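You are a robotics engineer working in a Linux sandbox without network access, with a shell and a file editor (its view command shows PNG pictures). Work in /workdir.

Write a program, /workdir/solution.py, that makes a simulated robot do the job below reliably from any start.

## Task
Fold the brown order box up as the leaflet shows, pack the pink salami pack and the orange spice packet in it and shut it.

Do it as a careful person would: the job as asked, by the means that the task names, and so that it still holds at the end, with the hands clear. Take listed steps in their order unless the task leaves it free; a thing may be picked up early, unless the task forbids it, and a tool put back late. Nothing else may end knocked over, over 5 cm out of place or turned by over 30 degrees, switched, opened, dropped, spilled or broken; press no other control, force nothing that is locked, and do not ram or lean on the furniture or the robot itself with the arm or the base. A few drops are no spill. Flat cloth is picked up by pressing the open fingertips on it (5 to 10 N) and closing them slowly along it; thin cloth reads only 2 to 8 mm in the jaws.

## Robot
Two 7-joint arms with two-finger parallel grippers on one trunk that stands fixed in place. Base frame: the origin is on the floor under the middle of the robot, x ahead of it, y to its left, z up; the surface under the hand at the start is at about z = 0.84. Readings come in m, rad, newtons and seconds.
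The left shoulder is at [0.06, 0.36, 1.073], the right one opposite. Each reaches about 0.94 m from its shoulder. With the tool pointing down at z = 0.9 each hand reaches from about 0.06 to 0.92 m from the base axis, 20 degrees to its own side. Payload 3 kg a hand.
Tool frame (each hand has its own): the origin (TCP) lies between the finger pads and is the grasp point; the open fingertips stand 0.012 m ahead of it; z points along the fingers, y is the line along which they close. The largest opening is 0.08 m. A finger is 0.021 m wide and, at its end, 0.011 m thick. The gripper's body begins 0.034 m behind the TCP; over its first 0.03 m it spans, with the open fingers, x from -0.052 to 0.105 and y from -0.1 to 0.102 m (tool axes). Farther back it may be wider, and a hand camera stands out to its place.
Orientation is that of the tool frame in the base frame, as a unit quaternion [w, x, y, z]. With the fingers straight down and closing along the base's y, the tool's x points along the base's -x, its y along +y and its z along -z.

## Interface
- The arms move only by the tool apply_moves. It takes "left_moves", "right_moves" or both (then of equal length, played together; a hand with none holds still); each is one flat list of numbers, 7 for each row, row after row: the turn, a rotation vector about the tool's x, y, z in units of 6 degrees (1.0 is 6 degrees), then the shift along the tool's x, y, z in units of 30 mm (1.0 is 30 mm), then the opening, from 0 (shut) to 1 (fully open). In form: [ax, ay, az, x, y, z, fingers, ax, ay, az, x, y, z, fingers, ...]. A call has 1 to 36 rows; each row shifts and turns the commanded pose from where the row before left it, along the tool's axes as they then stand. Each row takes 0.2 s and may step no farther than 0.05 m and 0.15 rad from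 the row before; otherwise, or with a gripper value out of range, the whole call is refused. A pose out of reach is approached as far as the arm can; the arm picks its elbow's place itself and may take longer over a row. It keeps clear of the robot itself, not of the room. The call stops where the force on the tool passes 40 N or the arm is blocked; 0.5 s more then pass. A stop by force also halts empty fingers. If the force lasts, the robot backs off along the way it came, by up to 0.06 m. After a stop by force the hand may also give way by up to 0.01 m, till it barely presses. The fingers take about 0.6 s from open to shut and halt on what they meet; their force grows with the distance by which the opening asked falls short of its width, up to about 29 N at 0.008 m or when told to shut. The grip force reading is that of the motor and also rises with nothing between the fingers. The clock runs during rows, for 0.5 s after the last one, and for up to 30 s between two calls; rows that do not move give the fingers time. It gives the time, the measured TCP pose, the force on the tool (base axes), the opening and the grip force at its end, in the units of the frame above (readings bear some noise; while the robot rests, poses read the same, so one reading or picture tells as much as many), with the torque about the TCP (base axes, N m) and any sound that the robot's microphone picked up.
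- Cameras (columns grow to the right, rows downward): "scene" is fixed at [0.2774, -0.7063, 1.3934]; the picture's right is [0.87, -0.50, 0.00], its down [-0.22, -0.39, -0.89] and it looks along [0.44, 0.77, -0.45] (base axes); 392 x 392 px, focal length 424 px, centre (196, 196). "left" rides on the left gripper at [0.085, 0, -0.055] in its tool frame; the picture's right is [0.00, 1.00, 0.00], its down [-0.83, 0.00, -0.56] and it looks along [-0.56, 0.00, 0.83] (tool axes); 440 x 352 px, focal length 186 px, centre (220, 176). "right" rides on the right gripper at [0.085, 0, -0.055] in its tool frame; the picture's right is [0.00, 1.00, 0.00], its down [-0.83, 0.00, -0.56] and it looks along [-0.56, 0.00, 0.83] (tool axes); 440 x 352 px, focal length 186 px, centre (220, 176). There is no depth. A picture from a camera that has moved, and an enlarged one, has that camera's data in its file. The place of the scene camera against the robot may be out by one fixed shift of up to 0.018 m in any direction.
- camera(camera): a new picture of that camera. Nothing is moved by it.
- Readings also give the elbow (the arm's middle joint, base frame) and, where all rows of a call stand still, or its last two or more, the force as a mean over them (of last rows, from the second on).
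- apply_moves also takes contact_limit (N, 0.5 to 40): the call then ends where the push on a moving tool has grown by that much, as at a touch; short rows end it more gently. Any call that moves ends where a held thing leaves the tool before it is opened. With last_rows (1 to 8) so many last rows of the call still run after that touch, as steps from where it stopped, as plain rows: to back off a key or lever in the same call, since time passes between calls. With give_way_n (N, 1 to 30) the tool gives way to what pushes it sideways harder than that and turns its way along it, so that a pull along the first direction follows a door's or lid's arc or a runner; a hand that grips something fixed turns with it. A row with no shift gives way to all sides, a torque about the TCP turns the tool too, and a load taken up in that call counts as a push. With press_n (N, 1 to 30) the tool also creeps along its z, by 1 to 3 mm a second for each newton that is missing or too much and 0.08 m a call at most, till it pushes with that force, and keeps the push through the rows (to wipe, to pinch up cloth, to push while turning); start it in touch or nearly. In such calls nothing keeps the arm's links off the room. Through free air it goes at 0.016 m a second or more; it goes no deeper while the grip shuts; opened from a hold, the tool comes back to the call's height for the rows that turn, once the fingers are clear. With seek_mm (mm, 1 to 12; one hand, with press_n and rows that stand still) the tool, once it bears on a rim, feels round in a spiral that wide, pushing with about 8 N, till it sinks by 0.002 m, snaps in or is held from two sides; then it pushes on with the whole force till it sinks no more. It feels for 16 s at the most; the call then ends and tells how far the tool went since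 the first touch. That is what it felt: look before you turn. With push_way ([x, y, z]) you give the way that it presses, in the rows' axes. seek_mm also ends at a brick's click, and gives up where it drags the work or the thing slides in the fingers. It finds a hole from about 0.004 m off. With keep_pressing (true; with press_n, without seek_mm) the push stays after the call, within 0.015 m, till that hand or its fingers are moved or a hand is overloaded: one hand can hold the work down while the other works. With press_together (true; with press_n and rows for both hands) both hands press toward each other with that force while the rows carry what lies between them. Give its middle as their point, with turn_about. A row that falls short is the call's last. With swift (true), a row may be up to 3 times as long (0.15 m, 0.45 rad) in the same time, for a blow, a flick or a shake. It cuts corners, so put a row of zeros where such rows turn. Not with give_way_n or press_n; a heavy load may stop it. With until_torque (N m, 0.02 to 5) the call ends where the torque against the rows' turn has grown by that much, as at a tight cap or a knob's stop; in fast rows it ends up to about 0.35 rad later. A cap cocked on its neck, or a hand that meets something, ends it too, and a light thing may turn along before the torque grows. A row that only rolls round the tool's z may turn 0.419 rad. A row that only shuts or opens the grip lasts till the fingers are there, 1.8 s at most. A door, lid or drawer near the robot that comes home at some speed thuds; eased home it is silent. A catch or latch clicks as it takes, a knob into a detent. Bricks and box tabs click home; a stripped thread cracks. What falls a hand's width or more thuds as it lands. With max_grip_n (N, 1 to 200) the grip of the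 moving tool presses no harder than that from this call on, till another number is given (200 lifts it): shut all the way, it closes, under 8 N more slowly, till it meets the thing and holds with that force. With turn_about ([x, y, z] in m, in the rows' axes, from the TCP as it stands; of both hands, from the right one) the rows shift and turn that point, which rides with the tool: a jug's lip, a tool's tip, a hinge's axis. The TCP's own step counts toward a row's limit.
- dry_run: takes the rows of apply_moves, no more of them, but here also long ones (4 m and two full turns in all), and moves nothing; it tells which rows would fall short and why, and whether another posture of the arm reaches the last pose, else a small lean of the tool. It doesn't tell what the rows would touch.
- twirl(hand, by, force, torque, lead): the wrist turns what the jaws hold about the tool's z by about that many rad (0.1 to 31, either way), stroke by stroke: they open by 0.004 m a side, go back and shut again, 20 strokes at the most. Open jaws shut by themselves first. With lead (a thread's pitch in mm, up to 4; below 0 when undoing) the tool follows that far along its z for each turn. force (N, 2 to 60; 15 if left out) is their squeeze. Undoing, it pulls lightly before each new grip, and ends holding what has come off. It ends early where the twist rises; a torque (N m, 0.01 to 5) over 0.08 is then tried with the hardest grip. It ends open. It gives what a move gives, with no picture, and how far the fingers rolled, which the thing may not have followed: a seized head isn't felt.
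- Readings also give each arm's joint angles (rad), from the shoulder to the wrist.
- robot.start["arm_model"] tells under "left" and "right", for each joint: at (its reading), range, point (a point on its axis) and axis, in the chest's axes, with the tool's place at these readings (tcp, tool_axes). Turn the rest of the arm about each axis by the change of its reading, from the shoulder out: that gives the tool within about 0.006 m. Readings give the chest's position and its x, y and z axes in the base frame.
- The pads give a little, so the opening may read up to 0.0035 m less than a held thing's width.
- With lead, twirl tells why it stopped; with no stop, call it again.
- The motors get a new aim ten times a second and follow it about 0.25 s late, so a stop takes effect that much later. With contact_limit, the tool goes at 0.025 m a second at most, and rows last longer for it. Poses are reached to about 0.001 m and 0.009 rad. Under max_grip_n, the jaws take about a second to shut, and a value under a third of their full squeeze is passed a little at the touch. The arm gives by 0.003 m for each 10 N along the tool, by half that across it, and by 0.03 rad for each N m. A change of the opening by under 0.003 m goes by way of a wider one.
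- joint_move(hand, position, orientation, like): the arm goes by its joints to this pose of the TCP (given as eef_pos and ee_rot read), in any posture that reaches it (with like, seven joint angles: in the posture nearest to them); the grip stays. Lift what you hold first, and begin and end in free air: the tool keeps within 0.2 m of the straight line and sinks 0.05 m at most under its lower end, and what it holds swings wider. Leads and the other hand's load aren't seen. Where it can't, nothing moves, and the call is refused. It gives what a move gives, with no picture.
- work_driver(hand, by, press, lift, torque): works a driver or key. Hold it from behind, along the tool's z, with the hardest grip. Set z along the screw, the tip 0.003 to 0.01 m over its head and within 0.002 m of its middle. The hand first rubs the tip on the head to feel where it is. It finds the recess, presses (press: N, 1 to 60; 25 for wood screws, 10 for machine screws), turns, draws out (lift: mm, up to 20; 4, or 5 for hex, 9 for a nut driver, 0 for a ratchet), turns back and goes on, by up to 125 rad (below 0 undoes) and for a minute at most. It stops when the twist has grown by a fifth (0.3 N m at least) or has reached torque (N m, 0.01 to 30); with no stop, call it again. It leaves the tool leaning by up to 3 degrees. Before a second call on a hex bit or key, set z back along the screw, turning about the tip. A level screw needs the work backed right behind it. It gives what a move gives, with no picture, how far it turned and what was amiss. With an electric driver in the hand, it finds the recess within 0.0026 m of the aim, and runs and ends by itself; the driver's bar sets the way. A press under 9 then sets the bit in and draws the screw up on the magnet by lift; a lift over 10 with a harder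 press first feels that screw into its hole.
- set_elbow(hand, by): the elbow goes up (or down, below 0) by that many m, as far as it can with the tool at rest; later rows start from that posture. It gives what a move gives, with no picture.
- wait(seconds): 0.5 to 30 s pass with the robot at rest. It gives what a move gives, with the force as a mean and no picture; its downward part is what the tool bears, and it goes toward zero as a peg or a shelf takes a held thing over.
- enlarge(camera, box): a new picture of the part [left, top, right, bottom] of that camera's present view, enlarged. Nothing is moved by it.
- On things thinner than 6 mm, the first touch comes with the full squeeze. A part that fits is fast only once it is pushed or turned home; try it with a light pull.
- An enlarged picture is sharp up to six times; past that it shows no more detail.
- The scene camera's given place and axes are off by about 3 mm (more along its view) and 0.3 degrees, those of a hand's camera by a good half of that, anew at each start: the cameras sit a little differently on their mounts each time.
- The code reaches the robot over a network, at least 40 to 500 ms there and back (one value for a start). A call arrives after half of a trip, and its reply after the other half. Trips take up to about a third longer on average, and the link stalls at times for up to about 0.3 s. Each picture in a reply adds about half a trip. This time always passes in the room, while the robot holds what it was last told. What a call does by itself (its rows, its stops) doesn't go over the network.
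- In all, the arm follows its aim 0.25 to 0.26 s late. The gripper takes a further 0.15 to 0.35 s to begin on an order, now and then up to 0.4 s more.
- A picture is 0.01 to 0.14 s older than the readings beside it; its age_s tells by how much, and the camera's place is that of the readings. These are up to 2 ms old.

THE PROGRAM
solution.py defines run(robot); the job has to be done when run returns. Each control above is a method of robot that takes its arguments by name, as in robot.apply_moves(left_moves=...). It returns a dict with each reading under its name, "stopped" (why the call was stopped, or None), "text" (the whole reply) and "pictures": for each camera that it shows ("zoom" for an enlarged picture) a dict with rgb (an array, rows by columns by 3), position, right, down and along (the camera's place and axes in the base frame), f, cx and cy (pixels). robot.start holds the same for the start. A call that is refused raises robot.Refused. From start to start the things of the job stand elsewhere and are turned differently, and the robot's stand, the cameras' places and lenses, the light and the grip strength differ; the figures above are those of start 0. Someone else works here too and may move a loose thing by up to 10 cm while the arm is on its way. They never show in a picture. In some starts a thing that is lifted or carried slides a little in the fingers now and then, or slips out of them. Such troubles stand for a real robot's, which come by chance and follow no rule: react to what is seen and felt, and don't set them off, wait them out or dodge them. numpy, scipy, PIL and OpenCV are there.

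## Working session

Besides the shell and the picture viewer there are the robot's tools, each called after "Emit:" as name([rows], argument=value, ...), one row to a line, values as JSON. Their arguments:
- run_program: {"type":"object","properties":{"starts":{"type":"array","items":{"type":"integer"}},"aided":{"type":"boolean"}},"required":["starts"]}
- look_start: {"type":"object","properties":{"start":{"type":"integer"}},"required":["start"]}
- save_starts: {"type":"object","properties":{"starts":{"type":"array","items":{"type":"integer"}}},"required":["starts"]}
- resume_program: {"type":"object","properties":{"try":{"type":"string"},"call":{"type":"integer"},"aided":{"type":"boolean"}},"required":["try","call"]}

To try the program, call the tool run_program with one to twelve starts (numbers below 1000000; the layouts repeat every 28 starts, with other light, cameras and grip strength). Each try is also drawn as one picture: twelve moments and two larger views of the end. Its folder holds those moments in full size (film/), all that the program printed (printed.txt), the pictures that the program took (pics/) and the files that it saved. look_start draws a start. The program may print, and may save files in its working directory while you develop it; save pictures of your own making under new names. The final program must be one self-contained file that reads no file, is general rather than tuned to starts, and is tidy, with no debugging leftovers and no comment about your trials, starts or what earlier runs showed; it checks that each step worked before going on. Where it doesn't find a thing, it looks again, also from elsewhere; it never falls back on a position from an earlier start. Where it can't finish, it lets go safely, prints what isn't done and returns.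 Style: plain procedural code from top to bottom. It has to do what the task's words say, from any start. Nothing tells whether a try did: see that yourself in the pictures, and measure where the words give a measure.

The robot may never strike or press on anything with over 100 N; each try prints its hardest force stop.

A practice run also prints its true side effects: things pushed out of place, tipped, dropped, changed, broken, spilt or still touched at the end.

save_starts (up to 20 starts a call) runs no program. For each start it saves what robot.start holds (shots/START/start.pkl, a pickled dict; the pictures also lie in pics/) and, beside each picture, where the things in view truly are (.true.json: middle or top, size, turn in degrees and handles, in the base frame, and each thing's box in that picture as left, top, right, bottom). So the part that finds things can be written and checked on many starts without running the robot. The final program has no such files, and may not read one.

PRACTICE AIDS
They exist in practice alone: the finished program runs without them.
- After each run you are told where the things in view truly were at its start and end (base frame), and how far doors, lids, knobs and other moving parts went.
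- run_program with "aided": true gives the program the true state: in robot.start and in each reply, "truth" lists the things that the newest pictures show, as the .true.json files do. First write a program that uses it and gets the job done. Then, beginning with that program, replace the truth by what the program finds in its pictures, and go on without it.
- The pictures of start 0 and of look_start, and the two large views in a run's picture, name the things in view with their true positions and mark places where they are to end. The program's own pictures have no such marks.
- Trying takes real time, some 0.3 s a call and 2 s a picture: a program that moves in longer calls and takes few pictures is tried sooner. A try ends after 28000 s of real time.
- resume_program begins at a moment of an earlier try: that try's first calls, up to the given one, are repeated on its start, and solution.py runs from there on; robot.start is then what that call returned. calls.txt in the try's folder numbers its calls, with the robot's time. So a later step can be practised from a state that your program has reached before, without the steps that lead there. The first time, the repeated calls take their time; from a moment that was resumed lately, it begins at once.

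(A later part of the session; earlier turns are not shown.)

```bash
cd /workdir; cat dev/p1_model.py dev/p2_vision.py
```

```text
"""Fold the order box, pack the salami and the spice packet in it, and shut it.

Lengths are in mm, angles in degrees, forces in N. The box frame has its origin on the counter
under the middle of the box's base; u runs to the right, v toward the lid and z up. A hand pose
is (place, axes, opening) in the robot's base frame.
"""
import re
from contextlib import suppress

import cv2
import numpy as np
from scipy.spatial.transform import Rotation

LEFT, RIGHT = -1, 1
BOTH = (LEFT, RIGHT)
NAME = {LEFT: 'left', RIGHT: 'right'}
SHOULDER = {LEFT: np.array([60., 360.]), RIGHT: np.array([60., -360.])}
SHOULDER_HEIGHT = 1073.
CAMERA_PLACE = np.array([85., 0., -55.])
UP = np.array([0., 0., 1.])
CARD = 3.0
NARROW = 4      # the opening of fingers that push as one
FLANK = 13      # how far their outer faces then are from the middle
PACKETS = {'salami pack': (110, 48), 'spice packet': (85, 46)}
PACKET_TOP = 21

# For pushing the flat blank, places in the plane are complex numbers.
BLANK_MIDDLE, BLANK_RADIUS = 50j, 120.      # of the blank's friction on the counter
PUSH_EDGES, PUSH_WAYS = np.array([(side * u + v * 1j, side * du + dv * 1j) for side in BOTH for u, v, du, dv in (
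    (40, 251, 0, -1), (72, 215, -1, 0), (128, 160, -1, 0), (108, 179, -0.33, -0.94), (127.5, -72, -1, 0),
    (65, -107.5, 0, 1), (216, -24, -1, 0), (216, 24, -1, 0), (198, 42, 0, -1), (198, -42, 0, 1),
    (160, 44, 0, -1), (160, -44, 0, 1))]).T
PUSH_LENGTHS = np.array([0, 6, 12, 20, 30, 45, 60, 80, 100, 125, 150])

state = {}      # the box's place and crease angles, and the errors of the cameras' mounts
scene = {}      # the counter, the tray and the leaflet
reading = {}    # the robot's newest readings
aim = {}        # the pose that each hand was last told to take
pressing = {}   # the force with which a hand keeps bearing down
sounds = []     # all that the microphone has heard
done = set()    # the parts of the job that have been checked


class Failed(Exception):
    """A step did not have the effect that it should."""


def require(condition, trouble):
    if not condition:
        raise Failed(trouble)


# ---------------------------------------------------------------- geometry

def cos(angle):
    return np.cos(np.radians(angle))


def sin(angle):
    return np.sin(np.radians(angle))


def unit(angle):
    return np.exp(1j * np.radians(angle))


def bearing(vector):
    return np.degrees(np.arctan2(vector[1], vector[0]))


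def turned(spin):
    """The rotation matrix of a rotation vector."""
    return cv2.Rodrigues(np.radians(np.array(spin, float)))[0]


def rot_x(angle):
    return turned([angle, 0, 0])


def rot_y(angle):
    return turned([0, angle, 0])


def rot_z(angle):
    return turned([0, 0, angle])


def spin_between(axes, other_axes):
    return Rotation.from_matrix(axes.T @ other_axes).as_rotvec(degrees=True)


def tool(azimuth, lean=0):
    """Tool axes with the fingers down and the camera toward `azimuth`, leaning toward the camera."""
    return rot_z(azimuth) @ np.diag([1., -1., -1.]) @ rot_y(-lean)


def box_origin():
    return np.array([state['x'], state['y'], scene['height']])


def to_box(point):
    return (point - box_origin()) @ rot_z(state['yaw'])


def put(point, axes, opening=NARROW, spot=(0, 0, 12)):
    """The pose that brings `spot` of the tool (the fingertips) to `point` of the box frame."""
    frame = rot_z(state['yaw'])
    return box_origin() + frame @ point - frame @ axes @ spot, frame @ axes, opening


def backed_off(pose, distance, rise=0):
    place, axes, opening = pose
    return place - distance * axes[:, 2] + rise * UP, axes, opening


def shifted(hand, shift):
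    """The hand's present aim, shifted along the box's axes."""
    place, axes, opening = aim[hand]
    return place + rot_z(state['yaw']) @ shift, axes, opening


# ---------------------------------------------------------------- the box

def mirrored(half):
    return half + [(-u, v) for u, v in half[::-1]]


def make_panels():
    """For each panel of the blank: its parent, a point and the axis of its crease, and its outline."""
    ear = [(85, 49.5), (124, 49.5), (127.5, 53), (127.5, 88.5), (102, 103.5), (85, 104.5)]
    wing = [(77, 109), (90, 112), (100, 117), (110, 125), (120, 136), (128, 147), (128, 172), (77, 190)]
    tuck = [(72, 197), (72, 229), (70.3, 237.4), (65.6, 244.6), (58.4, 249.3), (50, 251)]
    inner = [(156.1, 44), (216, 41.5), (216, 10), (219, 9), (219, -9), (216, -10), (216, -41.5), (156.1, -44)]
    panels = {
        'base': (None, (0, 0), (0, 0), mirrored([(88.3, -46.4), (88.3, 46.4)])),
        'front wall': ('base', (0, -46.4), (-1, 0), mirrored([(85, -46.4), (85, -107.5), (12, -107.5), (7, -100)])),
        'back wall': ('base', (0, 46.4), (1, 0), mirrored([(85, 46.4), (85, 107.3)])),
        'lid': ('back wall', (0, 107.3), (1, 0), mirrored([(77, 107.3), (77, 197)])),
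        'tuck': ('lid', (0, 197), (1, 0), mirrored(tuck))}
    for side in BOTH:
        for name, parent, crease, outline in (
                ('front ear', 'front wall', 84.9, [(u, -v) for u, v in ear]),
                ('back ear', 'back wall', 84.9, ear),
                ('wing', 'lid', 77, wing),
                ('outer wall', 'base', 88.3, [(88.3, 48), (149.3, 48), (149.3, -48), (88.3, -48)]),
                ('wall top', ('outer wall', side), 149.3, [(149.3, 48), (156.1, 44), (156.1, -44), (149.3, -48)]),
                ('inner wall', ('wall top', side), 156.1, inner)):
            panels[name, side] = (parent, (side * crease, 0), (0, -side), [(side * u, v) for u, v in outline])
    return panels


def make_rim():
    """Points along all panels' outlines: their panel's number, their place and the outline's direction."""
    numbers, places, directions = [], [], []
    for number, (_, _, _, outline) in enumerate(PANELS.values()):
        corners = np.c_[outline, np.zeros(len(outline))]
        for start, end in zip(corners, np.roll(corners, -1, 0)):
            length = np.linalg.norm(end - start)
            for along in np.arange(2.5, length - 2, 4):
                numbers.append(number)
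                places.append(start + (end - start) * along / length)
                directions.append((end - start) / length)
    return np.array(numbers), np.array(places), np.array(directions)


PANELS = make_panels()
CREASES = [name for name in PANELS if name != 'base']
RIM_PANEL, RIM_PLACE, RIM_DIRECTION = make_rim()


def panel_frames(guess):
    """For each panel the rotation and the shift that take points of the flat blank into the base frame."""
    frames = {'base': (rot_z(guess['yaw']), np.array([guess['x'], guess['y'], scene['height']]))}
    for name in CREASES:
        parent, crease, axis, _ = PANELS[name]
        axes, origin = frames[parent]
        fold = turned(guess[name] * np.array([*axis, 0]))
        pivot = np.array([*crease, CARD / 2])
        frames[name] = (axes @ fold, origin + axes @ (pivot - fold @ pivot))
    return frames


def card_point(name, u, v):
    """Where a point of a panel now is, in the box frame."""
    axes, origin = panel_frames(state)[name]
    return to_box(origin + axes @ [u, v, CARD / 2])


def lid_elevation():
    """The angle at which the lid rises from straight back: 90 when upright, 180 when shut."""
    return state['back wall'] + state['lid']


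def lid_hinge(back_wall):
    return np.array([0, 46.4 + 61 * cos(back_wall), 1.5 + 61 * sin(back_wall)])


# ---------------------------------------------------------------- pictures

def colour_shares(rgb):
    """The shares of red, green and blue in each pixel, with the picture's colour cast taken out."""
    pixels = cv2.GaussianBlur(rgb.astype(np.float32), (0, 0), 0.6) + 2
    shares = pixels / pixels.sum(2, keepdims=True)
    grey = np.full(3, 1 / 3)
    for limit in (0.07, 0.03):
        grey = np.median(shares[np.abs(shares - grey).max(2) < limit], axis=0)
    pixels /= 3 * grey.astype(np.float32)
    return pixels, pixels / pixels.sum(2, keepdims=True)


def closed(mask):
    return cv2.morphologyEx(mask.astype(np.uint8), cv2.MORPH_CLOSE, np.ones((5, 5), np.uint8))


def with_warm_holes(mask, tint):
    """The mask of the card, with the print on it and the packets in it."""
    count, holes, stats, _ = cv2.connectedComponentsWithStats(1 - mask, connectivity=4)
    area = stats[:, cv2.CC_STAT_AREA]
    warm = np.bincount(holes.ravel(), tint.ravel(), count) > 25 * area
    return mask | (warm & (area < mask.size / 10))[holes]


def make_view(picture, hand):
    """A picture with its camera's data, and its masks of the card and of the two packets."""
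    pixels, shares = colour_shares(picture['rgb'])
    red, green, blue = np.moveaxis(shares, 2, 0)
    warmth = red - blue
    hue = (green - blue) / np.maximum(warmth, 1e-3)
    tint = pixels[..., 0] - pixels[..., 2]
    brown = (warmth > 0.085) & (warmth < 0.36) & (hue > 0.3) & (hue < 0.85)
    orange = (((warmth > 0.36) & (tint > 45)) | ((warmth > 0.22) & (tint > 115))) & (hue > 0.2) & (hue < 0.8)
    pink = (pixels[..., 0] - pixels[..., 1] > 33) & (red - green < 0.25) & (hue < 0.15)
    card = brown & (1 - cv2.dilate(closed(orange), np.ones((5, 5), np.uint8)))
    return {'hand': hand, 'place': np.array(picture['position']) * 1000,
            'axes': np.array([picture['right'], picture['down'], picture['along']]).T,
            'focal': picture['f'], 'centre': np.array([picture['cx'], picture['cy']]) - 0.5,
            'tint': tint, 'card': with_warm_holes(card, tint), 'salami pack': closed(pink), 'spice packet': closed(orange)}


def camera_frame(view, guess):
    error = [guess['mount', view['hand'], k] for k in range(6)]
    return view['place'] + view['axes'] @ error[:3], view['axes'] @ turned(error[3:])


def project(view, points, guess):
    place, axes = camera_frame(view, guess)
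    local = (points - place) @ axes
    return view['centre'] + view['focal'] * local[..., :2] / np.maximum(local[..., 2:], 20)


def unproject(view, pixels, height):
    """The places of pixels on the level plane `height` above the counter."""
    place, axes = camera_frame(view, state)
    rays = np.c_[(pixels - view['centre']) / view['focal'], np.ones(len(pixels))] @ axes.T
    return place + rays * (scene['height'] + height - place[2]) / np.minimum(rays[:, 2:], -0.05)


def sample(image, pixels):
    pixels = pixels.astype(np.float32)
    return cv2.remap(image, pixels[..., 0], pixels[..., 1], cv2.INTER_LINEAR, borderMode=cv2.BORDER_REPLICATE)


def blobs(mask, least=30):
    """The pixels of each patch of a mask, the largest patch first."""
    count, labels, stats, _ = cv2.connectedComponentsWithStats(mask)
    order = sorted(range(1, count), key=lambda k: -stats[k, cv2.CC_STAT_AREA])
    return [np.argwhere(labels == k)[:, ::-1] for k in order if stats[k, cv2.CC_STAT_AREA] >= least]


def silhouette(view, guess):
    """The mask that the box would give in a view."""
    mask = np.zeros_like(view['card'])
    for name, (axes, origin) in panel_frames(guess).items():
        outline = PANELS[name][3]
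        for face in (0, CARD):
            corners = project(view, np.c_[outline, np.full(len(outline), face)] @ axes.T + origin, guess)
            cv2.fillPoly(mask, [np.round(corners * 8).astype(np.int32)], 1, shift=3)
    return mask


def mismatch(views, guess):
    """The pixels in which the pictures differ from the guessed box, as a share of the box's."""
    masks = [silhouette(view, guess) for view in views]
    wrong = sum(np.count_nonzero(mask != view['card']) for mask, view in zip(masks, views))
    return wrong / max(1, sum(np.count_nonzero(view['card']) for view in views))


def covered(views):
    """The share of the box's silhouette in which the pictures do show card."""
    masks = [silhouette(view, state) for view in views]
    shown = sum(np.count_nonzero(mask & view['card']) for mask, view in zip(masks, views))
    return shown / max(1, sum(np.count_nonzero(mask) for mask in masks))


def rim_points(guess, chosen, places):
    axes, origins = (np.array(part)[RIM_PANEL[chosen]] for part in zip(*panel_frames(guess).values()))
    return np.einsum('nij,nj->ni', axes, places) + origins


def match_edges(view, reach):
    """Pair points on the silhouette's border with the card's nearest edge in the picture."""
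    chosen = np.tile(np.arange(len(RIM_PANEL)), 2)
    lower, upper, ahead = (project(view, rim_points(state, chosen, RIM_PLACE[chosen] + step), state)
                           for step in (0, CARD * UP, RIM_DIRECTION[chosen]))
    normal = (ahead - lower)[:, ::-1] * [1, -1] * np.repeat([[1], [-1]], len(RIM_PANEL), 0)
    normal /= np.linalg.norm(normal, axis=1, keepdims=True) + 1e-9
    on_top = np.sum((upper - lower) * normal, axis=1) > 0
    pixel = np.where(on_top[:, None], upper, lower)
    places = RIM_PLACE[chosen] + np.outer(on_top, CARD * UP)

    beyond = pixel[:, None] + normal[:, None] * np.array([[2], [3.5], [5]])
    in_sight = np.all((pixel > 4) & (pixel < np.array(view['card'].shape[::-1]) - 5), axis=1)
    border = in_sight & ~sample(silhouette(view, state), beyond).any(1)

    steps = np.arange(-reach - 2, reach + 2.1, 0.5)
    card = sample(view['card'], pixel[:, None] + normal[:, None] * steps[:, None]) > 0
    ends = card[:, 1:-4] & card[:, 2:-3] & ~card[:, 3:-2] & ~card[:, 5:]
    offset = steps[2:-3][np.argmin(np.where(ends, np.abs(steps[2:-3]), np.inf), axis=1)]

    steps = np.arange(-2.5, 2.6, 0.5)
    tint = sample(view['tint'], pixel[:, None] + normal[:, None] * (offset[:, None] + steps)[..., None])
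    fall = np.maximum(-np.diff(tint), 0) ** 2 + 1e-9
    offset = offset + fall @ (steps[1:] - 0.25) / fall.sum(1)
    keep = border & ends.any(1)
    return chosen[keep], places[keep], normal[keep], (pixel + normal * offset[:, None])[keep]


def edge_errors(views, matches, guess):
    return np.concatenate([
        np.sum((project(view, rim_points(guess, chosen, places), guess) - seen) * normal, axis=1) + guess['blur']
        for view, (chosen, places, normal, seen) in zip(views, matches)])


def within_limits(guess):
    """Once both side walls are locked, the front and the back wall have little play."""
    if any(('inner wall', side) not in done for side in BOTH):
        return guess
    return {**guess, **{name: np.clip(guess[name], 80, 92) for name in ('front wall', 'back wall')}}


def fit_edges(views, spreads, reaches=(16, 12, 8, 5, 4, 3, 2, 2)):
    """Move the entries of the state that `spreads` names till the box's outline lies on the edges seen."""
    keys, spread = list(spreads), np.array(list(spreads.values()), float)
    start = np.array([state[key] for key in keys])
    for reach in reaches:
        matches = [match_edges(view, reach) for view in views]
        errors = edge_errors(views, matches, state)
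        require(len(errors) > 40, 'the box is not in sight')
        slopes = np.array([edge_errors(views, matches, {**state, key: state[key] + 0.05}) - errors
                           for key in keys]).T / 0.05
        now = np.array([state[key] for key in keys])
        change = np.zeros(len(keys))
        for _ in range(4):
            weighted = slopes.T / (1 + ((errors + slopes @ change) / (0.25 * reach)) ** 2) ** 2
            change = np.linalg.solve(weighted @ slopes + np.diag(spread ** -2),
                                     (start - now) * spread ** -2 - weighted @ errors)
        state.update(within_limits({**state, **dict(zip(keys, now + change))}))


def search_place(views, turns):
    """Find the box anew, wherever the largest patch of card is."""
    patches = blobs(views[0]['card'], 500)
    require(patches, 'the box is not in sight')
    middle = unproject(views[0], patches[0], 10).mean(0)
    guesses = [dict(state)]
    for turn in turns:
        guess = {**state, 'x': middle[0], 'y': middle[1], 'yaw': state['yaw'] + turn}
        for _ in range(3):
            pixels = np.argwhere(silhouette(views[0], guess))[:, ::-1]
            if len(pixels):
                shift = middle - unproject(views[0], pixels, 10).mean(0)
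                guess.update(x=guess['x'] + shift[0], y=guess['y'] + shift[1])
        guesses.append(guess)
    state.update(min(guesses, key=lambda guess: mismatch(views, guess)))


def search_folds(views):
    """Try other angles of the back wall, lid and tuck, each with and without taking the next panel along."""
    for creases in 2 * [('back wall',), ('back wall', 'lid'), ('lid',), ('lid', 'tuck'), ('tuck',)]:
        def bent(change):
            return within_limits({**state, **{name: state[name] + sign * change for name, sign in zip(creases, (1, -1))}})

        state.update(bent(min(range(-32, 33, 4), key=lambda change: mismatch(views, bent(change)) + 6e-4 * abs(change))))


def fit_folds(views, expected, before):
    """Fit the box to the pictures from about its present place; gives the mismatch that is left."""
    for name, angle in expected.items():
        angles = np.arange(min(angle, before[name]) - 12, max(angle, before[name]) + 13, 4)
        state[name] = min(angles, key=lambda a: mismatch(views, {**state, name: a}) + 5e-5 * abs(a - angle))
    if state['back wall'] > 30:
        search_folds(views)
    loose = [name for name in CREASES if state[name] != 0 and name not in done]
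    fit_edges(views, {'x': 20, 'y': 20, 'yaw': 10, **dict.fromkeys(loose, 4)})
    return mismatch(views, state)


def fit_box(views, expected):
    """Measure the box's place and folds; `expected` holds the angles that the last step should have left."""
    before, fits = dict(state), []
    state.update(expected)
    in_doubt = covered(views) < 0.8
    with suppress(Failed):
        fits.append((fit_folds(views, expected, before), dict(state)))
    if in_doubt or not fits:
        state.update({**before, **expected})
        search_place(views, range(-30, 31, 6))
        fits.append((fit_folds(views, expected, before) + 0.01, dict(state)))
    state.update(min(fits, key=lambda fit: fit[0])[1])
    require(covered(views) > 0.6, 'the box does not look as it should')


def find_packets(view):
    """For each packet in a view, the middle of its top and the bearing of its long side that suits the hand's wrist."""
    found, least = {}, -160 if view['hand'] == RIGHT else 20
    for name, (length, width) in PACKETS.items():
        for pixels in blobs(view[name]):
            points = unproject(view, pixels, PACKET_TOP)[:, :2].astype(np.float32)
            middle, sides, angle = cv2.minAreaRect(points)
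            filled = cv2.contourArea(cv2.convexHull(points)) > 0.8 * sides[0] * sides[1]
            near = np.linalg.norm(middle - view['place'][:2]) < 400
            if near and filled and abs(max(sides) - length) < 14 and abs(min(sides) - width) < 16:
                found.setdefault(name, (np.array(middle), (angle + 90 * (sides[1] > sides[0]) - least) % 180 + least))
    return found
```

Emit:
run_program(starts=[169,197,225,56,58,59,60,61,63,66,68,69])

```text
start 169: the program ran to its end; ended at 991 s after 483 calls; force stops 1, the hardest at 40 N; side effects: none; picture: runs/079_start169/film.png
truly, at the start (base frame, m): brown order box middle [0.251, 0.674, 0.841], turned -41.0 degrees; pink salami pack middle [0.594, 0.234, 0.853], turned -36.0 degrees; brown order box inside top [0.253, 0.677, 0.843], turned -41.0 degrees; orange spice packet middle [0.65, 0.294, 0.852], turned -45.0 degrees; brown order box right inner wall middle [0.391, 0.552, 0.841], turned to -0.0 degrees (shut 90.0, open 0.0); brown order box right front ear middle [0.281, 0.548, 0.841], turned to -0.0 degrees (shut 90.0, open 0.0); brown order box right wall top middle [0.366, 0.574, 0.841], turned to -0.0 degrees (shut 90.0, open 0.0); small steel tray middle [0.619, 0.264, 0.846], turned -40.0 degrees; brown order box right outer wall middle [0.341, 0.596, 0.841], turned to -0.0 degrees (shut 90.0, open 0.0); brown order box right back ear middle [0.379, 0.662, 0.841], turned to 0.0 degrees (shut 90.0, open 0.0); brown order box front wall middle [0.201, 0.616, 0.841], turned to 0.0 degrees (shut 90.0, open 0.0); brown order box right lid wing middle [0.425, 0.724, 0.841], turned to 0.0 degrees (shut 90.0, open 0.0); brown order box back wall middle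 [0.301, 0.732, 0.841], turned to -0.0 degrees (shut 90.0, open 0.0)
truly, at the end (base frame, m): brown order box middle [0.423, 0.494, 0.841], turned -91.0 degrees; brown order box left wall top middle [0.424, 0.58, 0.903], turned to 87.7 degrees (shut 90.0, open 0.0); brown order box right wall top middle [0.422, 0.409, 0.903], turned to 88.2 degrees (shut 90.0, open 0.0); brown order box left outer wall middle [0.424, 0.583, 0.872], turned to 89.5 degrees (shut 90.0, open 0.0); brown order box left inner wall middle [0.424, 0.576, 0.873], turned to 91.6 degrees (shut 90.0, open 0.0); brown order box right outer wall middle [0.422, 0.406, 0.872], turned to 89.5 degrees (shut 90.0, open 0.0); brown order box right inner wall middle [0.422, 0.413, 0.873], turned to 91.1 degrees (shut 90.0, open 0.0); brown order box lid middle [0.425, 0.494, 0.9], turned to 93.1 degrees (shut 90.0, open 0.0); brown order box back wall middle [0.47, 0.494, 0.872], turned to 89.8 degrees (shut 90.0, open 0.0); brown order box front wall middle [0.377, 0.495, 0.872], turned to 90.7 degrees (shut 90.0, open 0.0); small steel tray middle [0.619, 0.264, 0.846], turned -40.0 degrees; order box leaflet middle [0.737, 0.503, 0.973], turned -45.0 degrees; measuring jug middle [0.622, 0.948, 0.912], turned -45.0 degrees; washing-up liquid middle [0.523, 1.075, 0.952], turned -45.0 degrees
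truly, parts that move: brown order box right inner wall turns from 90 (shut) to 0 (open) degrees: -0 at the start, -0 to 111.6 on the way, 91.1 at the end; brown order box right front ear turns from 90 (shut) to 0 (open) degrees: -0 at the start, -31.5 to 166 on the way, 89.4 at the end; brown order box right wall top turns from 90 (shut) to 0 (open) degrees: -0 at the start, -0 to 95.2 on the way, 88.2 at the end; brown order box right outer wall turns from 90 (shut) to 0 (open) degrees: -0 at the start, -0.2 to 90.5 on the way, 89.5 at the end; brown order box right back ear turns from 90 (shut) to 0 (open) degrees: 0 at the start, -1.3 to 153.3 on the way, 89.4 at the end; brown order box front wall turns from 90 (shut) to 0 (open) degrees: 0 at the start, 0 to 150.7 on the way, 90.7 at the end; brown order box right lid wing turns from 90 (shut) to 0 (open) degrees: 0 at the start, -0.3 to 172 on the way, 91.2 at the end; brown order box back wall turns from 90 (shut) to 0 (open) degrees: -0 at the start, -0 to 137.9 on the way, 89.8 at the end
The box is folded, packed and shut.

start 197: the program ran to its end; ended at 997 s after 487 calls; force stops 1, the hardest at 40 N; side effects: none; picture: runs/079_start197/film.png
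truly, at the start (base frame, m): brown order box middle [0.251, 0.674, 0.841], turned -41.0 degrees; pink salami pack middle [0.594, 0.234, 0.853], turned -36.0 degrees; brown order box inside top [0.253, 0.677, 0.843], turned -41.0 degrees; orange spice packet middle [0.65, 0.293, 0.852], turned -45.0 degrees; brown order box right inner wall middle [0.391, 0.552, 0.841], turned to -0.0 degrees (shut 90.0, open 0.0); brown order box right front ear middle [0.281, 0.548, 0.841], turned to -0.0 degrees (shut 90.0, open 0.0); brown order box right wall top middle [0.366, 0.574, 0.841], turned to -0.0 degrees (shut 90.0, open 0.0); brown order box right outer wall middle [0.341, 0.596, 0.841], turned to -0.0 degrees (shut 90.0, open 0.0); small steel tray middle [0.619, 0.264, 0.846], turned -40.0 degrees; brown order box right back ear middle [0.38, 0.662, 0.841], turned to 0.0 degrees (shut 90.0, open 0.0); brown order box front wall middle [0.201, 0.616, 0.841], turned to 0.0 degrees (shut 90.0, open 0.0); order box leaflet middle [0.737, 0.503, 0.973], turned -45.0 degrees; brown order box right lid wing middle [0.425, 0.724, 0.841], turned to 0.0 degrees (shut 90.0, open 0.0); brown order box back wall middle [0.301, 0.732, 0.841], turned to -0.0 degrees (shut 90.0, open 0.0)
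truly, at the end (base frame, m): brown order box left wall top middle [0.416, 0.581, 0.903], turned to 88.2 degrees (shut 90.0, open 0.0); brown order box right wall top middle [0.417, 0.41, 0.903], turned to 88.8 degrees (shut 90.0, open 0.0); brown order box left outer wall middle [0.416, 0.584, 0.872], turned to 89.5 degrees (shut 90.0, open 0.0); brown order box right outer wall middle [0.417, 0.407, 0.872], turned to 89.5 degrees (shut 90.0, open 0.0); brown order box left inner wall middle [0.416, 0.577, 0.873], turned to 91.1 degrees (shut 90.0, open 0.0); brown order box right inner wall middle [0.417, 0.414, 0.873], turned to 90.6 degrees (shut 90.0, open 0.0); brown order box lid middle [0.419, 0.496, 0.9], turned to 93.4 degrees (shut 90.0, open 0.0); brown order box back wall middle [0.463, 0.496, 0.872], turned to 89.5 degrees (shut 90.0, open 0.0); brown order box front wall middle [0.371, 0.495, 0.872], turned to 91.0 degrees (shut 90.0, open 0.0); small steel tray middle [0.619, 0.264, 0.846], turned -40.0 degrees; measuring jug middle [0.622, 0.947, 0.912], turned -45.0 degrees; order box leaflet middle [0.737, 0.503, 0.973], turned -45.0 degrees; washing-up liquid middle [0.523, 1.075, 0.952], turned -45.0 degrees
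truly, parts that move: brown order box right inner wall turns from 90 (shut) to 0 (open) degrees: -0 at the start, -0 to 110.3 on the way, 90.6 at the end; brown order box right front ear turns from 90 (shut) to 0 (open) degrees: -0 at the start, -31.5 to 168.4 on the way, 89.4 at the end; brown order box right wall top turns from 90 (shut) to 0 (open) degrees: -0 at the start, -0 to 94.7 on the way, 88.8 at the end; brown order box right outer wall turns from 90 (shut) to 0 (open) degrees: -0 at the start, -0.2 to 90.4 on the way, 89.5 at the end; brown order box right back ear turns from 90 (shut) to 0 (open) degrees: 0 at the start, -1.3 to 154.5 on the way, 89.4 at the end; brown order box front wall turns from 90 (shut) to 0 (open) degrees: 0 at the start, 0 to 150.7 on the way, 91 at the end; brown order box right lid wing turns from 90 (shut) to 0 (open) degrees: 0 at the start, 0 to 172 on the way, 90.9 at the end; brown order box back wall turns from 90 (shut) to 0 (open) degrees: -0 at the start, -0 to 137.9 on the way, 89.5 at the end
The box is folded, packed and shut.

start 225: the program ran to its end; ended at 904 s after 484 calls; force stops 0; side effects: none; picture: runs/079_start225/film.png
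truly, at the start (base frame, m): brown order box middle [0.251, 0.674, 0.841], turned -41.0 degrees; pink salami pack middle [0.594, 0.234, 0.853], turned -36.0 degrees; brown order box inside top [0.253, 0.677, 0.843], turned -41.0 degrees; orange spice packet middle [0.65, 0.293, 0.852], turned -45.0 degrees; brown order box right front ear middle [0.281, 0.548, 0.841], turned to -0.0 degrees (shut 90.0, open 0.0); brown order box right inner wall middle [0.391, 0.552, 0.841], turned to -0.0 degrees (shut 90.0, open 0.0); brown order box right wall top middle [0.366, 0.574, 0.841], turned to -0.0 degrees (shut 90.0, open 0.0); brown order box right outer wall middle [0.341, 0.596, 0.841], turned to -0.0 degrees (shut 90.0, open 0.0); small steel tray middle [0.619, 0.264, 0.846], turned -40.0 degrees; brown order box front wall middle [0.201, 0.616, 0.841], turned to 0.0 degrees (shut 90.0, open 0.0); brown order box right back ear middle [0.38, 0.662, 0.841], turned to 0.0 degrees (shut 90.0, open 0.0)
truly, at the end (base frame, m): brown order box middle [0.42, 0.496, 0.841], turned -90.0 degrees; brown order box left wall top middle [0.42, 0.581, 0.903], turned to 87.3 degrees (shut 90.0, open 0.0); brown order box right wall top middle [0.419, 0.411, 0.903], turned to 86.2 degrees (shut 90.0, open 0.0); brown order box left outer wall middle [0.42, 0.584, 0.872], turned to 89.5 degrees (shut 90.0, open 0.0); brown order box right outer wall middle [0.419, 0.407, 0.872], turned to 89.5 degrees (shut 90.0, open 0.0); brown order box left inner wall middle [0.42, 0.577, 0.873], turned to 92.1 degrees (shut 90.0, open 0.0); brown order box right inner wall middle [0.419, 0.415, 0.873], turned to 93.1 degrees (shut 90.0, open 0.0); brown order box lid middle [0.422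, 0.496, 0.9], turned to 93.5 degrees (shut 90.0, open 0.0); brown order box back wall middle [0.467, 0.496, 0.872], turned to 89.3 degrees (shut 90.0, open 0.0); brown order box front wall middle [0.374, 0.496, 0.872], turned to 91.2 degrees (shut 90.0, open 0.0); small steel tray middle [0.619, 0.264, 0.846], turned -40.0 degrees; measuring jug middle [0.622, 0.947, 0.912], turned -45.0 degrees; order box leaflet middle [0.737, 0.503, 0.973], turned -45.0 degrees; washing-up liquid middle [0.523, 1.075, 0.952], turned -45.0 degrees
truly, parts that move: brown order box right front ear turns from 90 (shut) to 0 (open) degrees: -0 at the start, -28.8 to 164.4 on the way, 89.4 at the end; brown order box right inner wall turns from 90 (shut) to 0 (open) degrees: -0 at the start, -0 to 111.2 on the way, 93.1 at the end; brown order box right wall top turns from 90 (shut) to 0 (open) degrees: -0 at the start, -0 to 92.5 on the way, 86.2 at the end; brown order box right outer wall turns from 90 (shut) to 0 (open) degrees: -0 at the start, -0.2 to 90.5 on the way, 89.5 at the end; brown order box front wall turns from 90 (shut) to 0 (open) degrees: 0 at the start, 0 to 150 on the way, 91.2 at the end; brown order box right back ear turns from 90 (shut) to 0 (open) degrees: 0 at the start, -1.3 to 157.3 on the way, 89.4 at the end; brown order box left outer wall turns from 90 (shut) to 0 (open) degrees: -0 at the start, -1.3 to 90.4 on the way, 89.5 at the end; brown order box back wall turns from 90 (shut) to 0 (open) degrees: -0 at the start, -0 to 137.7 on the way, 89.3 at the end
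The box is folded, packed and shut.

start 56: the program ran to its end; ended at 814 s after 433 calls; force stops 0; side effects: none; picture: runs/079_start56/film.png
truly, at the start (base frame, m): brown order box middle [0.689, 0.246, 0.841], turned -65.0 degrees; pink salami pack middle [0.683, -0.071, 0.853], turned 98.0 degrees; brown order box inside top [0.693, 0.248, 0.843], turned -65.0 degrees; orange spice packet middle [0.601, -0.073, 0.852], turned 89.0 degrees; small steel tray middle [0.643, -0.075, 0.846], turned 94.0 degrees; order box leaflet middle [0.859, -0.193, 0.973], turned -87.0 degrees; brown order box left front ear middle [0.577, 0.31, 0.841], turned to -0.0 degrees (shut 90.0, open 0.0); brown order box left inner wall middle [0.612, 0.415, 0.841], turned to -0.0 degrees (shut 90.0, open 0.0); brown order box left wall top middle [0.625, 0.385, 0.841], turned to -0.0 degrees (shut 90.0, open 0.0); brown order box left outer wall middle [0.64, 0.354, 0.841], turned to -0.0 degrees (shut 90.0, open 0.0); brown order box front wall middle [0.62, 0.214, 0.841], turned to 0.0 degrees (shut 90.0, open 0.0); brown order box right inner wall middle [0.767, 0.077, 0.841], turned to -0.0 degrees (shut 90.0, open 0.0); brown order box right front ear middle [0.665, 0.119, 0.841], turned to -0.0 degrees (shut 90.0, open 0.0); brown order box right wall top middle [0.753, 0.107, 0.841], turned to -0.0 degrees (shut 90.0, open 0.0); brown order box left back ear middle [0.714, 0.373, 0.841], turned to 0.0 degrees (shut 90.0, open 0.0); brown order box right outer wall middle [0.739, 0.138, 0.841], turned to -0.0 degrees (shut 90.0, open 0.0)
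truly, at the end (base frame, m): brown order box middle [0.575, 0.182, 0.841], turned -88.0 degrees; brown order box left wall top middle [0.572, 0.267, 0.902], turned to 90.6 degrees (shut 90.0, open 0.0); brown order box right wall top middle [0.578, 0.096, 0.903], turned to 89.0 degrees (shut 90.0, open 0.0); brown order box left outer wall middle [0.572, 0.27, 0.872], turned to 89.5 degrees (shut 90.0, open 0.0); brown order box right outer wall middle [0.578, 0.093, 0.872], turned to 89.5 degrees (shut 90.0, open 0.0); brown order box left inner wall middle [0.572, 0.263, 0.873], turned to 88.7 degrees (shut 90.0, open 0.0); brown order box right inner wall middle [0.578, 0.1, 0.873], turned to 90.3 degrees (shut 90.0, open 0.0); small steel tray middle [0.643, -0.075, 0.846], turned 94.0 degrees; brown order box lid middle [0.577, 0.182, 0.9], turned to 93.5 degrees (shut 90.0, open 0.0); brown order box back wall middle [0.622, 0.183, 0.872], turned to 89.4 degrees (shut 90.0, open 0.0); brown order box front wall middle [0.529, 0.18, 0.872], turned to 91.2 degrees (shut 90.0, open 0.0); order box leaflet middle [0.859, -0.193, 0.973], turned -87.0 degrees
truly, parts that move: brown order box left front ear turns from 90 (shut) to 0 (open) degrees: -0 at the start, -33.9 to 163.1 on the way, 89.4 at the end; brown order box left inner wall turns from 90 (shut) to 0 (open) degrees: -0 at the start, -0 to 110.1 on the way, 88.7 at the end; brown order box left wall top turns from 90 (shut) to 0 (open) degrees: -0 at the start, -0.1 to 93.8 on the way, 90.6 at the end; brown order box left outer wall turns from 90 (shut) to 0 (open) degrees: -0 at the start, -1.4 to 90.4 on the way, 89.5 at the end; brown order box front wall turns from 90 (shut) to 0 (open) degrees: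 0 at the start, -0.2 to 151.7 on the way, 91.2 at the end; brown order box right inner wall turns from 90 (shut) to 0 (open) degrees: -0 at the start, -0 to 110.2 on the way, 90.3 at the end; brown order box right front ear turns from 90 (shut) to 0 (open) degrees: -0 at the start, -33.9 to 161.8 on the way, 89.4 at the end; brown order box right wall top turns from 90 (shut) to 0 (open) degrees: -0 at the start, -0 to 94.4 on the way, 89 at the end
The box is folded, packed and shut.

start 58: the program ran to its end; ended at 742 s after 397 calls; force stops 0; side effects: none; picture: runs/079_start58/film.png
truly, at the start (base frame, m): brown order box middle [0.622, 0.245, 0.841], turned -69.0 degrees; pink salami pack middle [0.621, -0.166, 0.853], turned -84.0 degrees; brown order box inside top [0.626, 0.247, 0.843], turned -69.0 degrees; orange spice packet middle [0.703, -0.168, 0.852], turned -93.0 degrees; small steel tray middle [0.661, -0.165, 0.846], turned -88.0 degrees; brown order box left front ear middle [0.514, 0.316, 0.841], turned to -0.0 degrees (shut 90.0, open 0.0); brown order box left outer wall middle [0.579, 0.356, 0.841], turned to -0.0 degrees (shut 90.0, open 0.0); brown order box left wall top middle [0.567, 0.388, 0.841], turned to -0.0 degrees (shut 90.0, open 0.0); brown order box left inner wall middle [0.555, 0.418, 0.841], turned to -0.0 degrees (shut 90.0, open 0.0); brown order box front wall middle [0.551, 0.217, 0.841], turned to 0.0 degrees (shut 90.0, open 0.0); order box leaflet middle [0.865, -0.161, 0.973], turned -90.0 degrees; brown order box left back ear middle [0.655, 0.37, 0.841], turned to 0.0 degrees (shut 90.0, open 0.0); brown order box right inner wall middle [0.69, 0.072, 0.841], turned to -0.0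 degrees (shut 90.0, open 0.0); brown order box right front ear middle [0.59, 0.12, 0.841], turned to -0.0 degrees (shut 90.0, open 0.0); brown order box back wall middle [0.694, 0.273, 0.841], turned to -0.0 degrees (shut 90.0, open 0.0); brown order box right wall top middle [0.678, 0.103, 0.841], turned to -0.0 degrees (shut 90.0, open 0.0)
truly, at the end (base frame, m): brown order box left wall top middle [0.594, 0.272, 0.903], turned to 86.5 degrees (shut 90.0, open 0.0); brown order box right wall top middle [0.59, 0.102, 0.903], turned to 85.7 degrees (shut 90.0, open 0.0); brown order box left outer wall middle [0.594, 0.276, 0.872], turned to 89.5 degrees (shut 90.0, open 0.0); brown order box left inner wall middle [0.594, 0.268, 0.873], turned to 92.8 degrees (shut 90.0, open 0.0); brown order box right outer wall middle [0.59, 0.098, 0.872], turned to 89.6 degrees (shut 90.0, open 0.0); brown order box right inner wall middle [0.59, 0.106, 0.873], turned to 93.6 degrees (shut 90.0, open 0.0); brown order box lid middle [0.594, 0.187, 0.9], turned to 93.5 degrees (shut 90.0, open 0.0); brown order box back wall middle [0.639, 0.186, 0.872], turned to 89.4 degrees (shut 90.0, open 0.0); brown order box front wall middle [0.546, 0.188, 0.872], turned to 91.2 degrees (shut 90.0, open 0.0); small steel tray middle [0.661, -0.165, 0.846], turned -88.0 degrees; order box leaflet middle [0.865, -0.161, 0.973], turned -90.0 degrees
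truly, parts that move: brown order box left front ear turns from 90 (shut) to 0 (open) degrees: -0 at the start, -20.9 to 161.1 on the way, 89.4 at the end; brown order box left outer wall turns from 90 (shut) to 0 (open) degrees: -0 at the start, -1.4 to 90.3 on the way, 89.5 at the end; brown order box left wall top turns from 90 (shut) to 0 (open) degrees: -0 at the start, -0 to 90.4 on the way, 86.5 at the end; brown order box left inner wall turns from 90 (shut) to 0 (open) degrees: -0 at the start, -0 to 112.5 on the way, 92.8 at the end; brown order box front wall turns from 90 (shut) to 0 (open) degrees: 0 at the start, 0 to 147.2 on the way, 91.2 at the end; brown order box left back ear turns from 90 (shut) to 0 (open) degrees: 0 at the start, -3.1 to 164.3 on the way, 89.4 at the end; brown order box right inner wall turns from 90 (shut) to 0 (open) degrees: -0 at the start, -0 to 111.1 on the way, 93.6 at the end; brown order box right front ear turns from 90 (shut) to 0 (open) degrees: -0 at the start, -21.2 to 172 on the way, 89.3 at the end
The box is folded, packed and shut.

start 59: the program ran to its end; ended at 931 s after 431 calls; force stops 0; side effects: none; picture: runs/079_start59/film.png
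truly, at the start (base frame, m): brown order box middle [0.714, 0.318, 0.841], turned -63.0 degrees; pink salami pack middle [0.625, -0.047, 0.853], turned -176.0 degrees; brown order box inside top [0.717, 0.32, 0.843], turned -63.0 degrees; orange spice packet middle [0.62, -0.129, 0.852], turned 175.0 degrees; small steel tray middle [0.625, -0.087, 0.846], turned -180.0 degrees; brown order box left front ear middle [0.599, 0.377, 0.841], turned to -0.0 degrees (shut 90.0, open 0.0); brown order box left wall top middle [0.644, 0.454, 0.841], turned to -0.0 degrees (shut 90.0, open 0.0); brown order box left inner wall middle [0.63, 0.483, 0.841], turned to -0.0 degrees (shut 90.0, open 0.0); brown order box front wall middle [0.645, 0.283, 0.841], turned to 0.0 degrees (shut 90.0, open 0.0); brown order box left outer wall middle [0.66, 0.424, 0.841], turned to -0.0 degrees (shut 90.0, open 0.0); brown order box left back ear middle [0.733, 0.446, 0.841], turned to 0.0 degrees (shut 90.0, open 0.0); order box leaflet middle [0.877, -0.115, 0.973], turned -90.0 degrees; brown order box right front ear middle [0.694, 0.19, 0.841], turned to -0.0 degrees (shut 90.0, open 0.0); brown order box back wall middle [0.782, 0.353, 0.841], turned to -0.0 degrees (shut 90.0, open 0.0)
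truly, at the end (base frame, m): brown order box middle [0.58, 0.183, 0.841], turned -88.0 degrees; brown order box left wall top middle [0.577, 0.268, 0.902], turned to 90.8 degrees (shut 90.0, open 0.0); brown order box right wall top middle [0.583, 0.098, 0.902], turned to 90.5 degrees (shut 90.0, open 0.0); brown order box left outer wall middle [0.576, 0.272, 0.872], turned to 89.5 degrees (shut 90.0, open 0.0); brown order box left inner wall middle [0.577, 0.265, 0.873], turned to 88.5 degrees (shut 90.0, open 0.0); brown order box right outer wall middle [0.583, 0.095, 0.872], turned to 89.5 degrees (shut 90.0, open 0.0); brown order box right inner wall middle [0.583, 0.102, 0.873], turned to 88.9 degrees (shut 90.0, open 0.0); small steel tray middle [0.625, -0.087, 0.846], turned -180.0 degrees; brown order box lid middle [0.581, 0.183, 0.9], turned to 92.8 degrees (shut 90.0, open 0.0); brown order box back wall middle [0.626, 0.185, 0.872], turned to 90.1 degrees (shut 90.0, open 0.0); brown order box front wall middle [0.534, 0.181, 0.872], turned to 90.4 degrees (shut 90.0, open 0.0); order box leaflet middle [0.877, -0.115, 0.973], turned -90.0 degrees
truly, parts that move: brown order box left front ear turns from 90 (shut) to 0 (open) degrees: -0 at the start, -32.5 to 162.9 on the way, 89.4 at the end; brown order box left wall top turns from 90 (shut) to 0 (open) degrees: -0 at the start, -0 to 94.1 on the way, 90.8 at the end; brown order box left inner wall turns from 90 (shut) to 0 (open) degrees: -0 at the start, -0 to 110.1 on the way, 88.5 at the end; brown order box front wall turns from 90 (shut) to 0 (open) degrees: 0 at the start, -0.5 to 151 on the way, 90.4 at the end; brown order box left outer wall turns from 90 (shut) to 0 (open) degrees: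 -0 at the start, -1.4 to 90.4 on the way, 89.5 at the end; brown order box left back ear turns from 90 (shut) to 0 (open) degrees: 0 at the start, -2.9 to 161 on the way, 89.4 at the end; brown order box right front ear turns from 90 (shut) to 0 (open) degrees: -0 at the start, -32.5 to 169.3 on the way, 89.4 at the end; brown order box back wall turns from 90 (shut) to 0 (open) degrees: -0 at the start, -0 to 137.9 on the way, 90.1 at the end
The box is folded, packed and shut.

start 60: the program ran to its end; ended at 850 s after 417 calls; force stops 0; side effects: none; picture: runs/079_start60/film.png
truly, at the start (base frame, m): brown order box middle [0.624, 0.105, 0.841], turned -106.0 degrees; pink salami pack middle [0.637, -0.383, 0.853], turned -5.0 degrees; brown order box inside top [0.628, 0.103, 0.843], turned -106.0 degrees; orange spice packet middle [0.654, -0.303, 0.852], turned -14.0 degrees; brown order box front wall middle [0.55, 0.126, 0.841], turned to 0.0 degrees (shut 90.0, open 0.0); brown order box left front ear middle [0.581, 0.226, 0.841], turned to -0.0 degrees (shut 90.0, open 0.0); brown order box left outer wall middle [0.657, 0.219, 0.841], turned to -0.0 degrees (shut 90.0, open 0.0); brown order box right front ear middle [0.522, 0.025, 0.841], turned to -0.0 degrees (shut 90.0, open 0.0); brown order box left wall top middle [0.666, 0.251, 0.841], turned to -0.0 degrees (shut 90.0, open 0.0); brown order box left inner wall middle [0.676, 0.283, 0.841], turned to -0.0 degrees (shut 90.0, open 0.0); brown order box right outer wall middle [0.59, -0.01, 0.841], turned to -0.0 degrees (shut 90.0, open 0.0); brown order box back wall middle [0.698, 0.083, 0.841], turned to -0.0 degrees (shut 90.0, open 0.0); brown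 order box left back ear middle [0.726, 0.184, 0.841], turned to 0.0 degrees (shut 90.0, open 0.0); small steel tray middle [0.643, -0.344, 0.846], turned -9.0 degrees; brown order box right wall top middle [0.581, -0.042, 0.841], turned to -0.0 degrees (shut 90.0, open 0.0); brown order box right inner wall middle [0.572, -0.074, 0.841], turned to -0.0 degrees (shut 90.0, open 0.0)
truly, at the end (base frame, m): brown order box middle [0.593, 0.185, 0.841], turned -92.0 degrees; brown order box left wall top middle [0.596, 0.271, 0.903], turned to 87.0 degrees (shut 90.0, open 0.0); brown order box right wall top middle [0.59, 0.1, 0.903], turned to 86.3 degrees (shut 90.0, open 0.0); brown order box left outer wall middle [0.596, 0.274, 0.872], turned to 89.5 degrees (shut 90.0, open 0.0); brown order box right outer wall middle [0.59, 0.097, 0.872], turned to 89.5 degrees (shut 90.0, open 0.0); brown order box left inner wall middle [0.596, 0.267, 0.873], turned to 92.3 degrees (shut 90.0, open 0.0); brown order box right inner wall middle [0.59, 0.104, 0.873], turned to 93.0 degrees (shut 90.0, open 0.0); brown order box lid middle [0.595, 0.185, 0.9], turned to 93.4 degrees (shut 90.0, open 0.0); brown order box back wall middle [0.639, 0.184, 0.872], turned to 89.5 degrees (shut 90.0, open 0.0); brown order box front wall middle [0.547, 0.187, 0.872], turned to 91.0 degrees (shut 90.0, open 0.0); order box leaflet middle [0.877, -0.265, 0.973], turned -90.0 degrees; small steel tray middle [0.643, -0.344, 0.846], turned -9.0 degrees; sink plug middle [0.83, 0.69, 0.858], turned 0.0 degrees; sponge middle [0.91, 0.63, 0.856]
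truly, parts that move: brown order box front wall turns from 90 (shut) to 0 (open) degrees: 0 at the start, 0 to 146.8 on the way, 91 at the end; brown order box left front ear turns from 90 (shut) to 0 (open) degrees: -0 at the start, -19.6 to 165.1 on the way, 89.4 at the end; brown order box left outer wall turns from 90 (shut) to 0 (open) degrees: -0 at the start, -1.4 to 90.4 on the way, 89.5 at the end; brown order box right front ear turns from 90 (shut) to 0 (open) degrees: -0 at the start, -20 to 164.1 on the way, 89.4 at the end; brown order box left wall top turns from 90 (shut) to 0 (open) degrees: -0 at the start, -0 to 89.6 on the way, 87 at the end; brown order box left inner wall turns from 90 (shut) to 0 (open) degrees: -0 at the start, -0 to 111.4 on the way, 92.3 at the end; brown order box right outer wall turns from 90 (shut) to 0 (open) degrees: -0 at the start, -0.2 to 90.5 on the way, 89.5 at the end; brown order box back wall turns from 90 (shut) to 0 (open) degrees: -0 at the start, -0 to 138 on the way, 89.5 at the end
The box is folded, packed and shut.

start 61: the program ran to its end; ended at 790 s after 420 calls; force stops 0; side effects: none; picture: runs/079_start61/film.png
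truly, at the start (base frame, m): brown order box middle [0.699, 0.232, 0.841], turned -90.0 degrees; pink salami pack middle [0.611, -0.259, 0.853], turned -41.0 degrees; brown order box inside top [0.703, 0.232, 0.843], turned -90.0 degrees; orange spice packet middle [0.672, -0.205, 0.852], turned -50.0 degrees; brown order box front wall middle [0.622, 0.232, 0.841], turned to 0.0 degrees (shut 90.0, open 0.0); brown order box left front ear middle [0.624, 0.337, 0.841], turned to -0.0 degrees (shut 90.0, open 0.0); small steel tray middle [0.639, -0.231, 0.846], turned -45.0 degrees; brown order box right front ear middle [0.623, 0.127, 0.841], turned to -0.0 degrees (shut 90.0, open 0.0); brown order box left outer wall middle [0.699, 0.351, 0.841], turned to -0.0 degrees (shut 90.0, open 0.0); order box leaflet middle [0.877, -0.165, 0.973], turned -90.0 degrees; brown order box left wall top middle [0.699, 0.385, 0.841], turned to -0.0 degrees (shut 90.0, open 0.0); brown order box left inner wall middle [0.699, 0.417, 0.841], turned to -0.0 degrees (shut 90.0, open 0.0); brown order box right outer wall middle [0.698, 0.113, 0.841], turned to -0.0 degrees (shut 90.0, open 0.0); brown order box right wall top middle [0.698, 0.079, 0.841], turned to -0.0 degrees (shut 90.0, open 0.0); brown order box back wall middle [0.776, 0.231, 0.841], turned to -0.0 degrees (shut 90.0, open 0.0); brown order box left back ear middle [0.774, 0.336, 0.841], turned to 0.0 degrees (shut 90.0, open 0.0)
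truly, at the end (base frame, m): brown order box middle [0.59, 0.186, 0.841], turned -92.0 degrees; brown order box left wall top middle [0.593, 0.271, 0.903], turned to 89.9 degrees (shut 90.0, open 0.0); brown order box right wall top middle [0.587, 0.1, 0.903], turned to 88.9 degrees (shut 90.0, open 0.0); brown order box left outer wall middle [0.593, 0.274, 0.872], turned to 89.5 degrees (shut 90.0, open 0.0); brown order box left inner wall middle [0.593, 0.267, 0.873], turned to 89.4 degrees (shut 90.0, open 0.0); brown order box right outer wall middle [0.587, 0.097, 0.872], turned to 89.5 degrees (shut 90.0, open 0.0); brown order box right inner wall middle [0.587, 0.104, 0.873], turned to 90.4 degrees (shut 90.0, open 0.0); brown order box lid middle [0.593, 0.186, 0.9], turned to 93.6 degrees (shut 90.0, open 0.0); brown order box back wall middle [0.637, 0.184, 0.872], turned to 89.3 degrees (shut 90.0, open 0.0); brown order box front wall middle [0.544, 0.187, 0.872], turned to 91.2 degrees (shut 90.0, open 0.0); small steel tray middle [0.639, -0.231, 0.846], turned -45.0 degrees; order box leaflet middle [0.877, -0.165, 0.973], turned -90.0 degrees
truly, parts that move: brown order box front wall turns from 90 (shut) to 0 (open) degrees: 0 at the start, 0 to 150.7 on the way, 91.2 at the end; brown order box left front ear turns from 90 (shut) to 0 (open) degrees: -0 at the start, -31.4 to 161.2 on the way, 89.4 at the end; brown order box right front ear turns from 90 (shut) to 0 (open) degrees: -0 at the start, -31.4 to 167.1 on the way, 89.4 at the end; brown order box left outer wall turns from 90 (shut) to 0 (open) degrees: -0 at the start, -1.5 to 90.3 on the way, 89.5 at the end; brown order box left wall top turns from 90 (shut) to 0 (open) degrees: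 -0 at the start, -0.1 to 92.6 on the way, 89.9 at the end; brown order box left inner wall turns from 90 (shut) to 0 (open) degrees: -0 at the start, -0 to 111 on the way, 89.4 at the end; brown order box right outer wall turns from 90 (shut) to 0 (open) degrees: -0 at the start, -0.2 to 90.4 on the way, 89.5 at the end; brown order box right wall top turns from 90 (shut) to 0 (open) degrees: -0 at the start, -0 to 94.1 on the way, 88.9 at the end
The box is folded, packed and shut.

start 63: the program ran to its end; ended at 799 s after 422 calls; force stops 0; side effects: none; picture: runs/079_start63/film.png
truly, at the start (base frame, m): brown order box middle [0.67, 0.27, 0.841], turned -74.0 degrees; pink salami pack middle [0.677, -0.068, 0.853], turned -94.0 degrees; brown order box inside top [0.674, 0.271, 0.843], turned -74.0 degrees; orange spice packet middle [0.758, -0.084, 0.852], turned -103.0 degrees; small steel tray middle [0.717, -0.073, 0.846], turned -98.0 degrees; order box leaflet middle [0.927, -0.115, 0.973], turned -90.0 degrees; brown order box left front ear middle [0.569, 0.351, 0.841], turned to -0.0 degrees (shut 90.0, open 0.0); brown order box right inner wall middle [0.72, 0.092, 0.841], turned to -0.0 degrees (shut 90.0, open 0.0); brown order box left wall top middle [0.628, 0.417, 0.841], turned to -0.0 degrees (shut 90.0, open 0.0); brown order box left outer wall middle [0.638, 0.385, 0.841], turned to -0.0 degrees (shut 90.0, open 0.0); brown order box left inner wall middle [0.619, 0.449, 0.841], turned to -0.0 degrees (shut 90.0, open 0.0); brown order box front wall middle [0.596, 0.25, 0.841], turned to 0.0 degrees (shut 90.0, open 0.0); brown order box right wall top middle [0.711, 0.123, 0.841], turned to -0.0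 degrees (shut 90.0, open 0.0); brown order box right front ear middle [0.626, 0.149, 0.841], turned to -0.0 degrees (shut 90.0, open 0.0); brown order box left back ear middle [0.714, 0.392, 0.841], turned to 0.0 degrees (shut 90.0, open 0.0); brown order box right outer wall middle [0.702, 0.156, 0.841], turned to -0.0 degrees (shut 90.0, open 0.0)
truly, at the end (base frame, m): brown order box left wall top middle [0.609, 0.252, 0.903], turned to 88.6 degrees (shut 90.0, open 0.0); brown order box right wall top middle [0.613, 0.082, 0.903], turned to 87.9 degrees (shut 90.0, open 0.0); brown order box left outer wall middle [0.609, 0.256, 0.872], turned to 89.5 degrees (shut 90.0, open 0.0); brown order box right outer wall middle [0.613, 0.079, 0.872], turned to 89.5 degrees (shut 90.0, open 0.0); brown order box left inner wall middle [0.609, 0.249, 0.873], turned to 90.7 degrees (shut 90.0, open 0.0); brown order box right inner wall middle [0.613, 0.086, 0.873], turned to 91.5 degrees (shut 90.0, open 0.0); small steel tray middle [0.717, -0.073, 0.846], turned -98.0 degrees; brown order box lid middle [0.612, 0.167, 0.9], turned to 92.7 degrees (shut 90.0, open 0.0); brown order box back wall middle [0.658, 0.168, 0.872], turned to 90.2 degrees (shut 90.0, open 0.0); brown order box front wall middle [0.565, 0.166, 0.872], turned to 90.2 degrees (shut 90.0, open 0.0); order box leaflet middle [0.927, -0.115, 0.973], turned -90.0 degrees
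truly, parts that move: brown order box left front ear turns from 90 (shut) to 0 (open) degrees: -0 at the start, -31 to 162.8 on the way, 89.4 at the end; brown order box right inner wall turns from 90 (shut) to 0 (open) degrees: -0 at the start, -0 to 111.6 on the way, 91.5 at the end; brown order box left wall top turns from 90 (shut) to 0 (open) degrees: -0 at the start, -0 to 91.4 on the way, 88.6 at the end; brown order box left outer wall turns from 90 (shut) to 0 (open) degrees: -0 at the start, -1.4 to 90.4 on the way, 89.5 at the end; brown order box left inner wall turns from 90 (shut) to 0 (open) degrees: -0 at the start, -0 to 110.2 on the way, 90.7 at the end; brown order box front wall turns from 90 (shut) to 0 (open) degrees: 0 at the start, -0.3 to 150.7 on the way, 90.2 at the end; brown order box right wall top turns from 90 (shut) to 0 (open) degrees: -0 at the start, -0 to 92.1 on the way, 87.9 at the end; brown order box right front ear turns from 90 (shut) to 0 (open) degrees: -0 at the start, -31 to 160.3 on the way, 89.3 at the end
The box is folded, packed and shut.

start 66: the program ran to its end; ended at 979 s after 461 calls; force stops 0; side effects: none; picture: runs/079_start66/film.png
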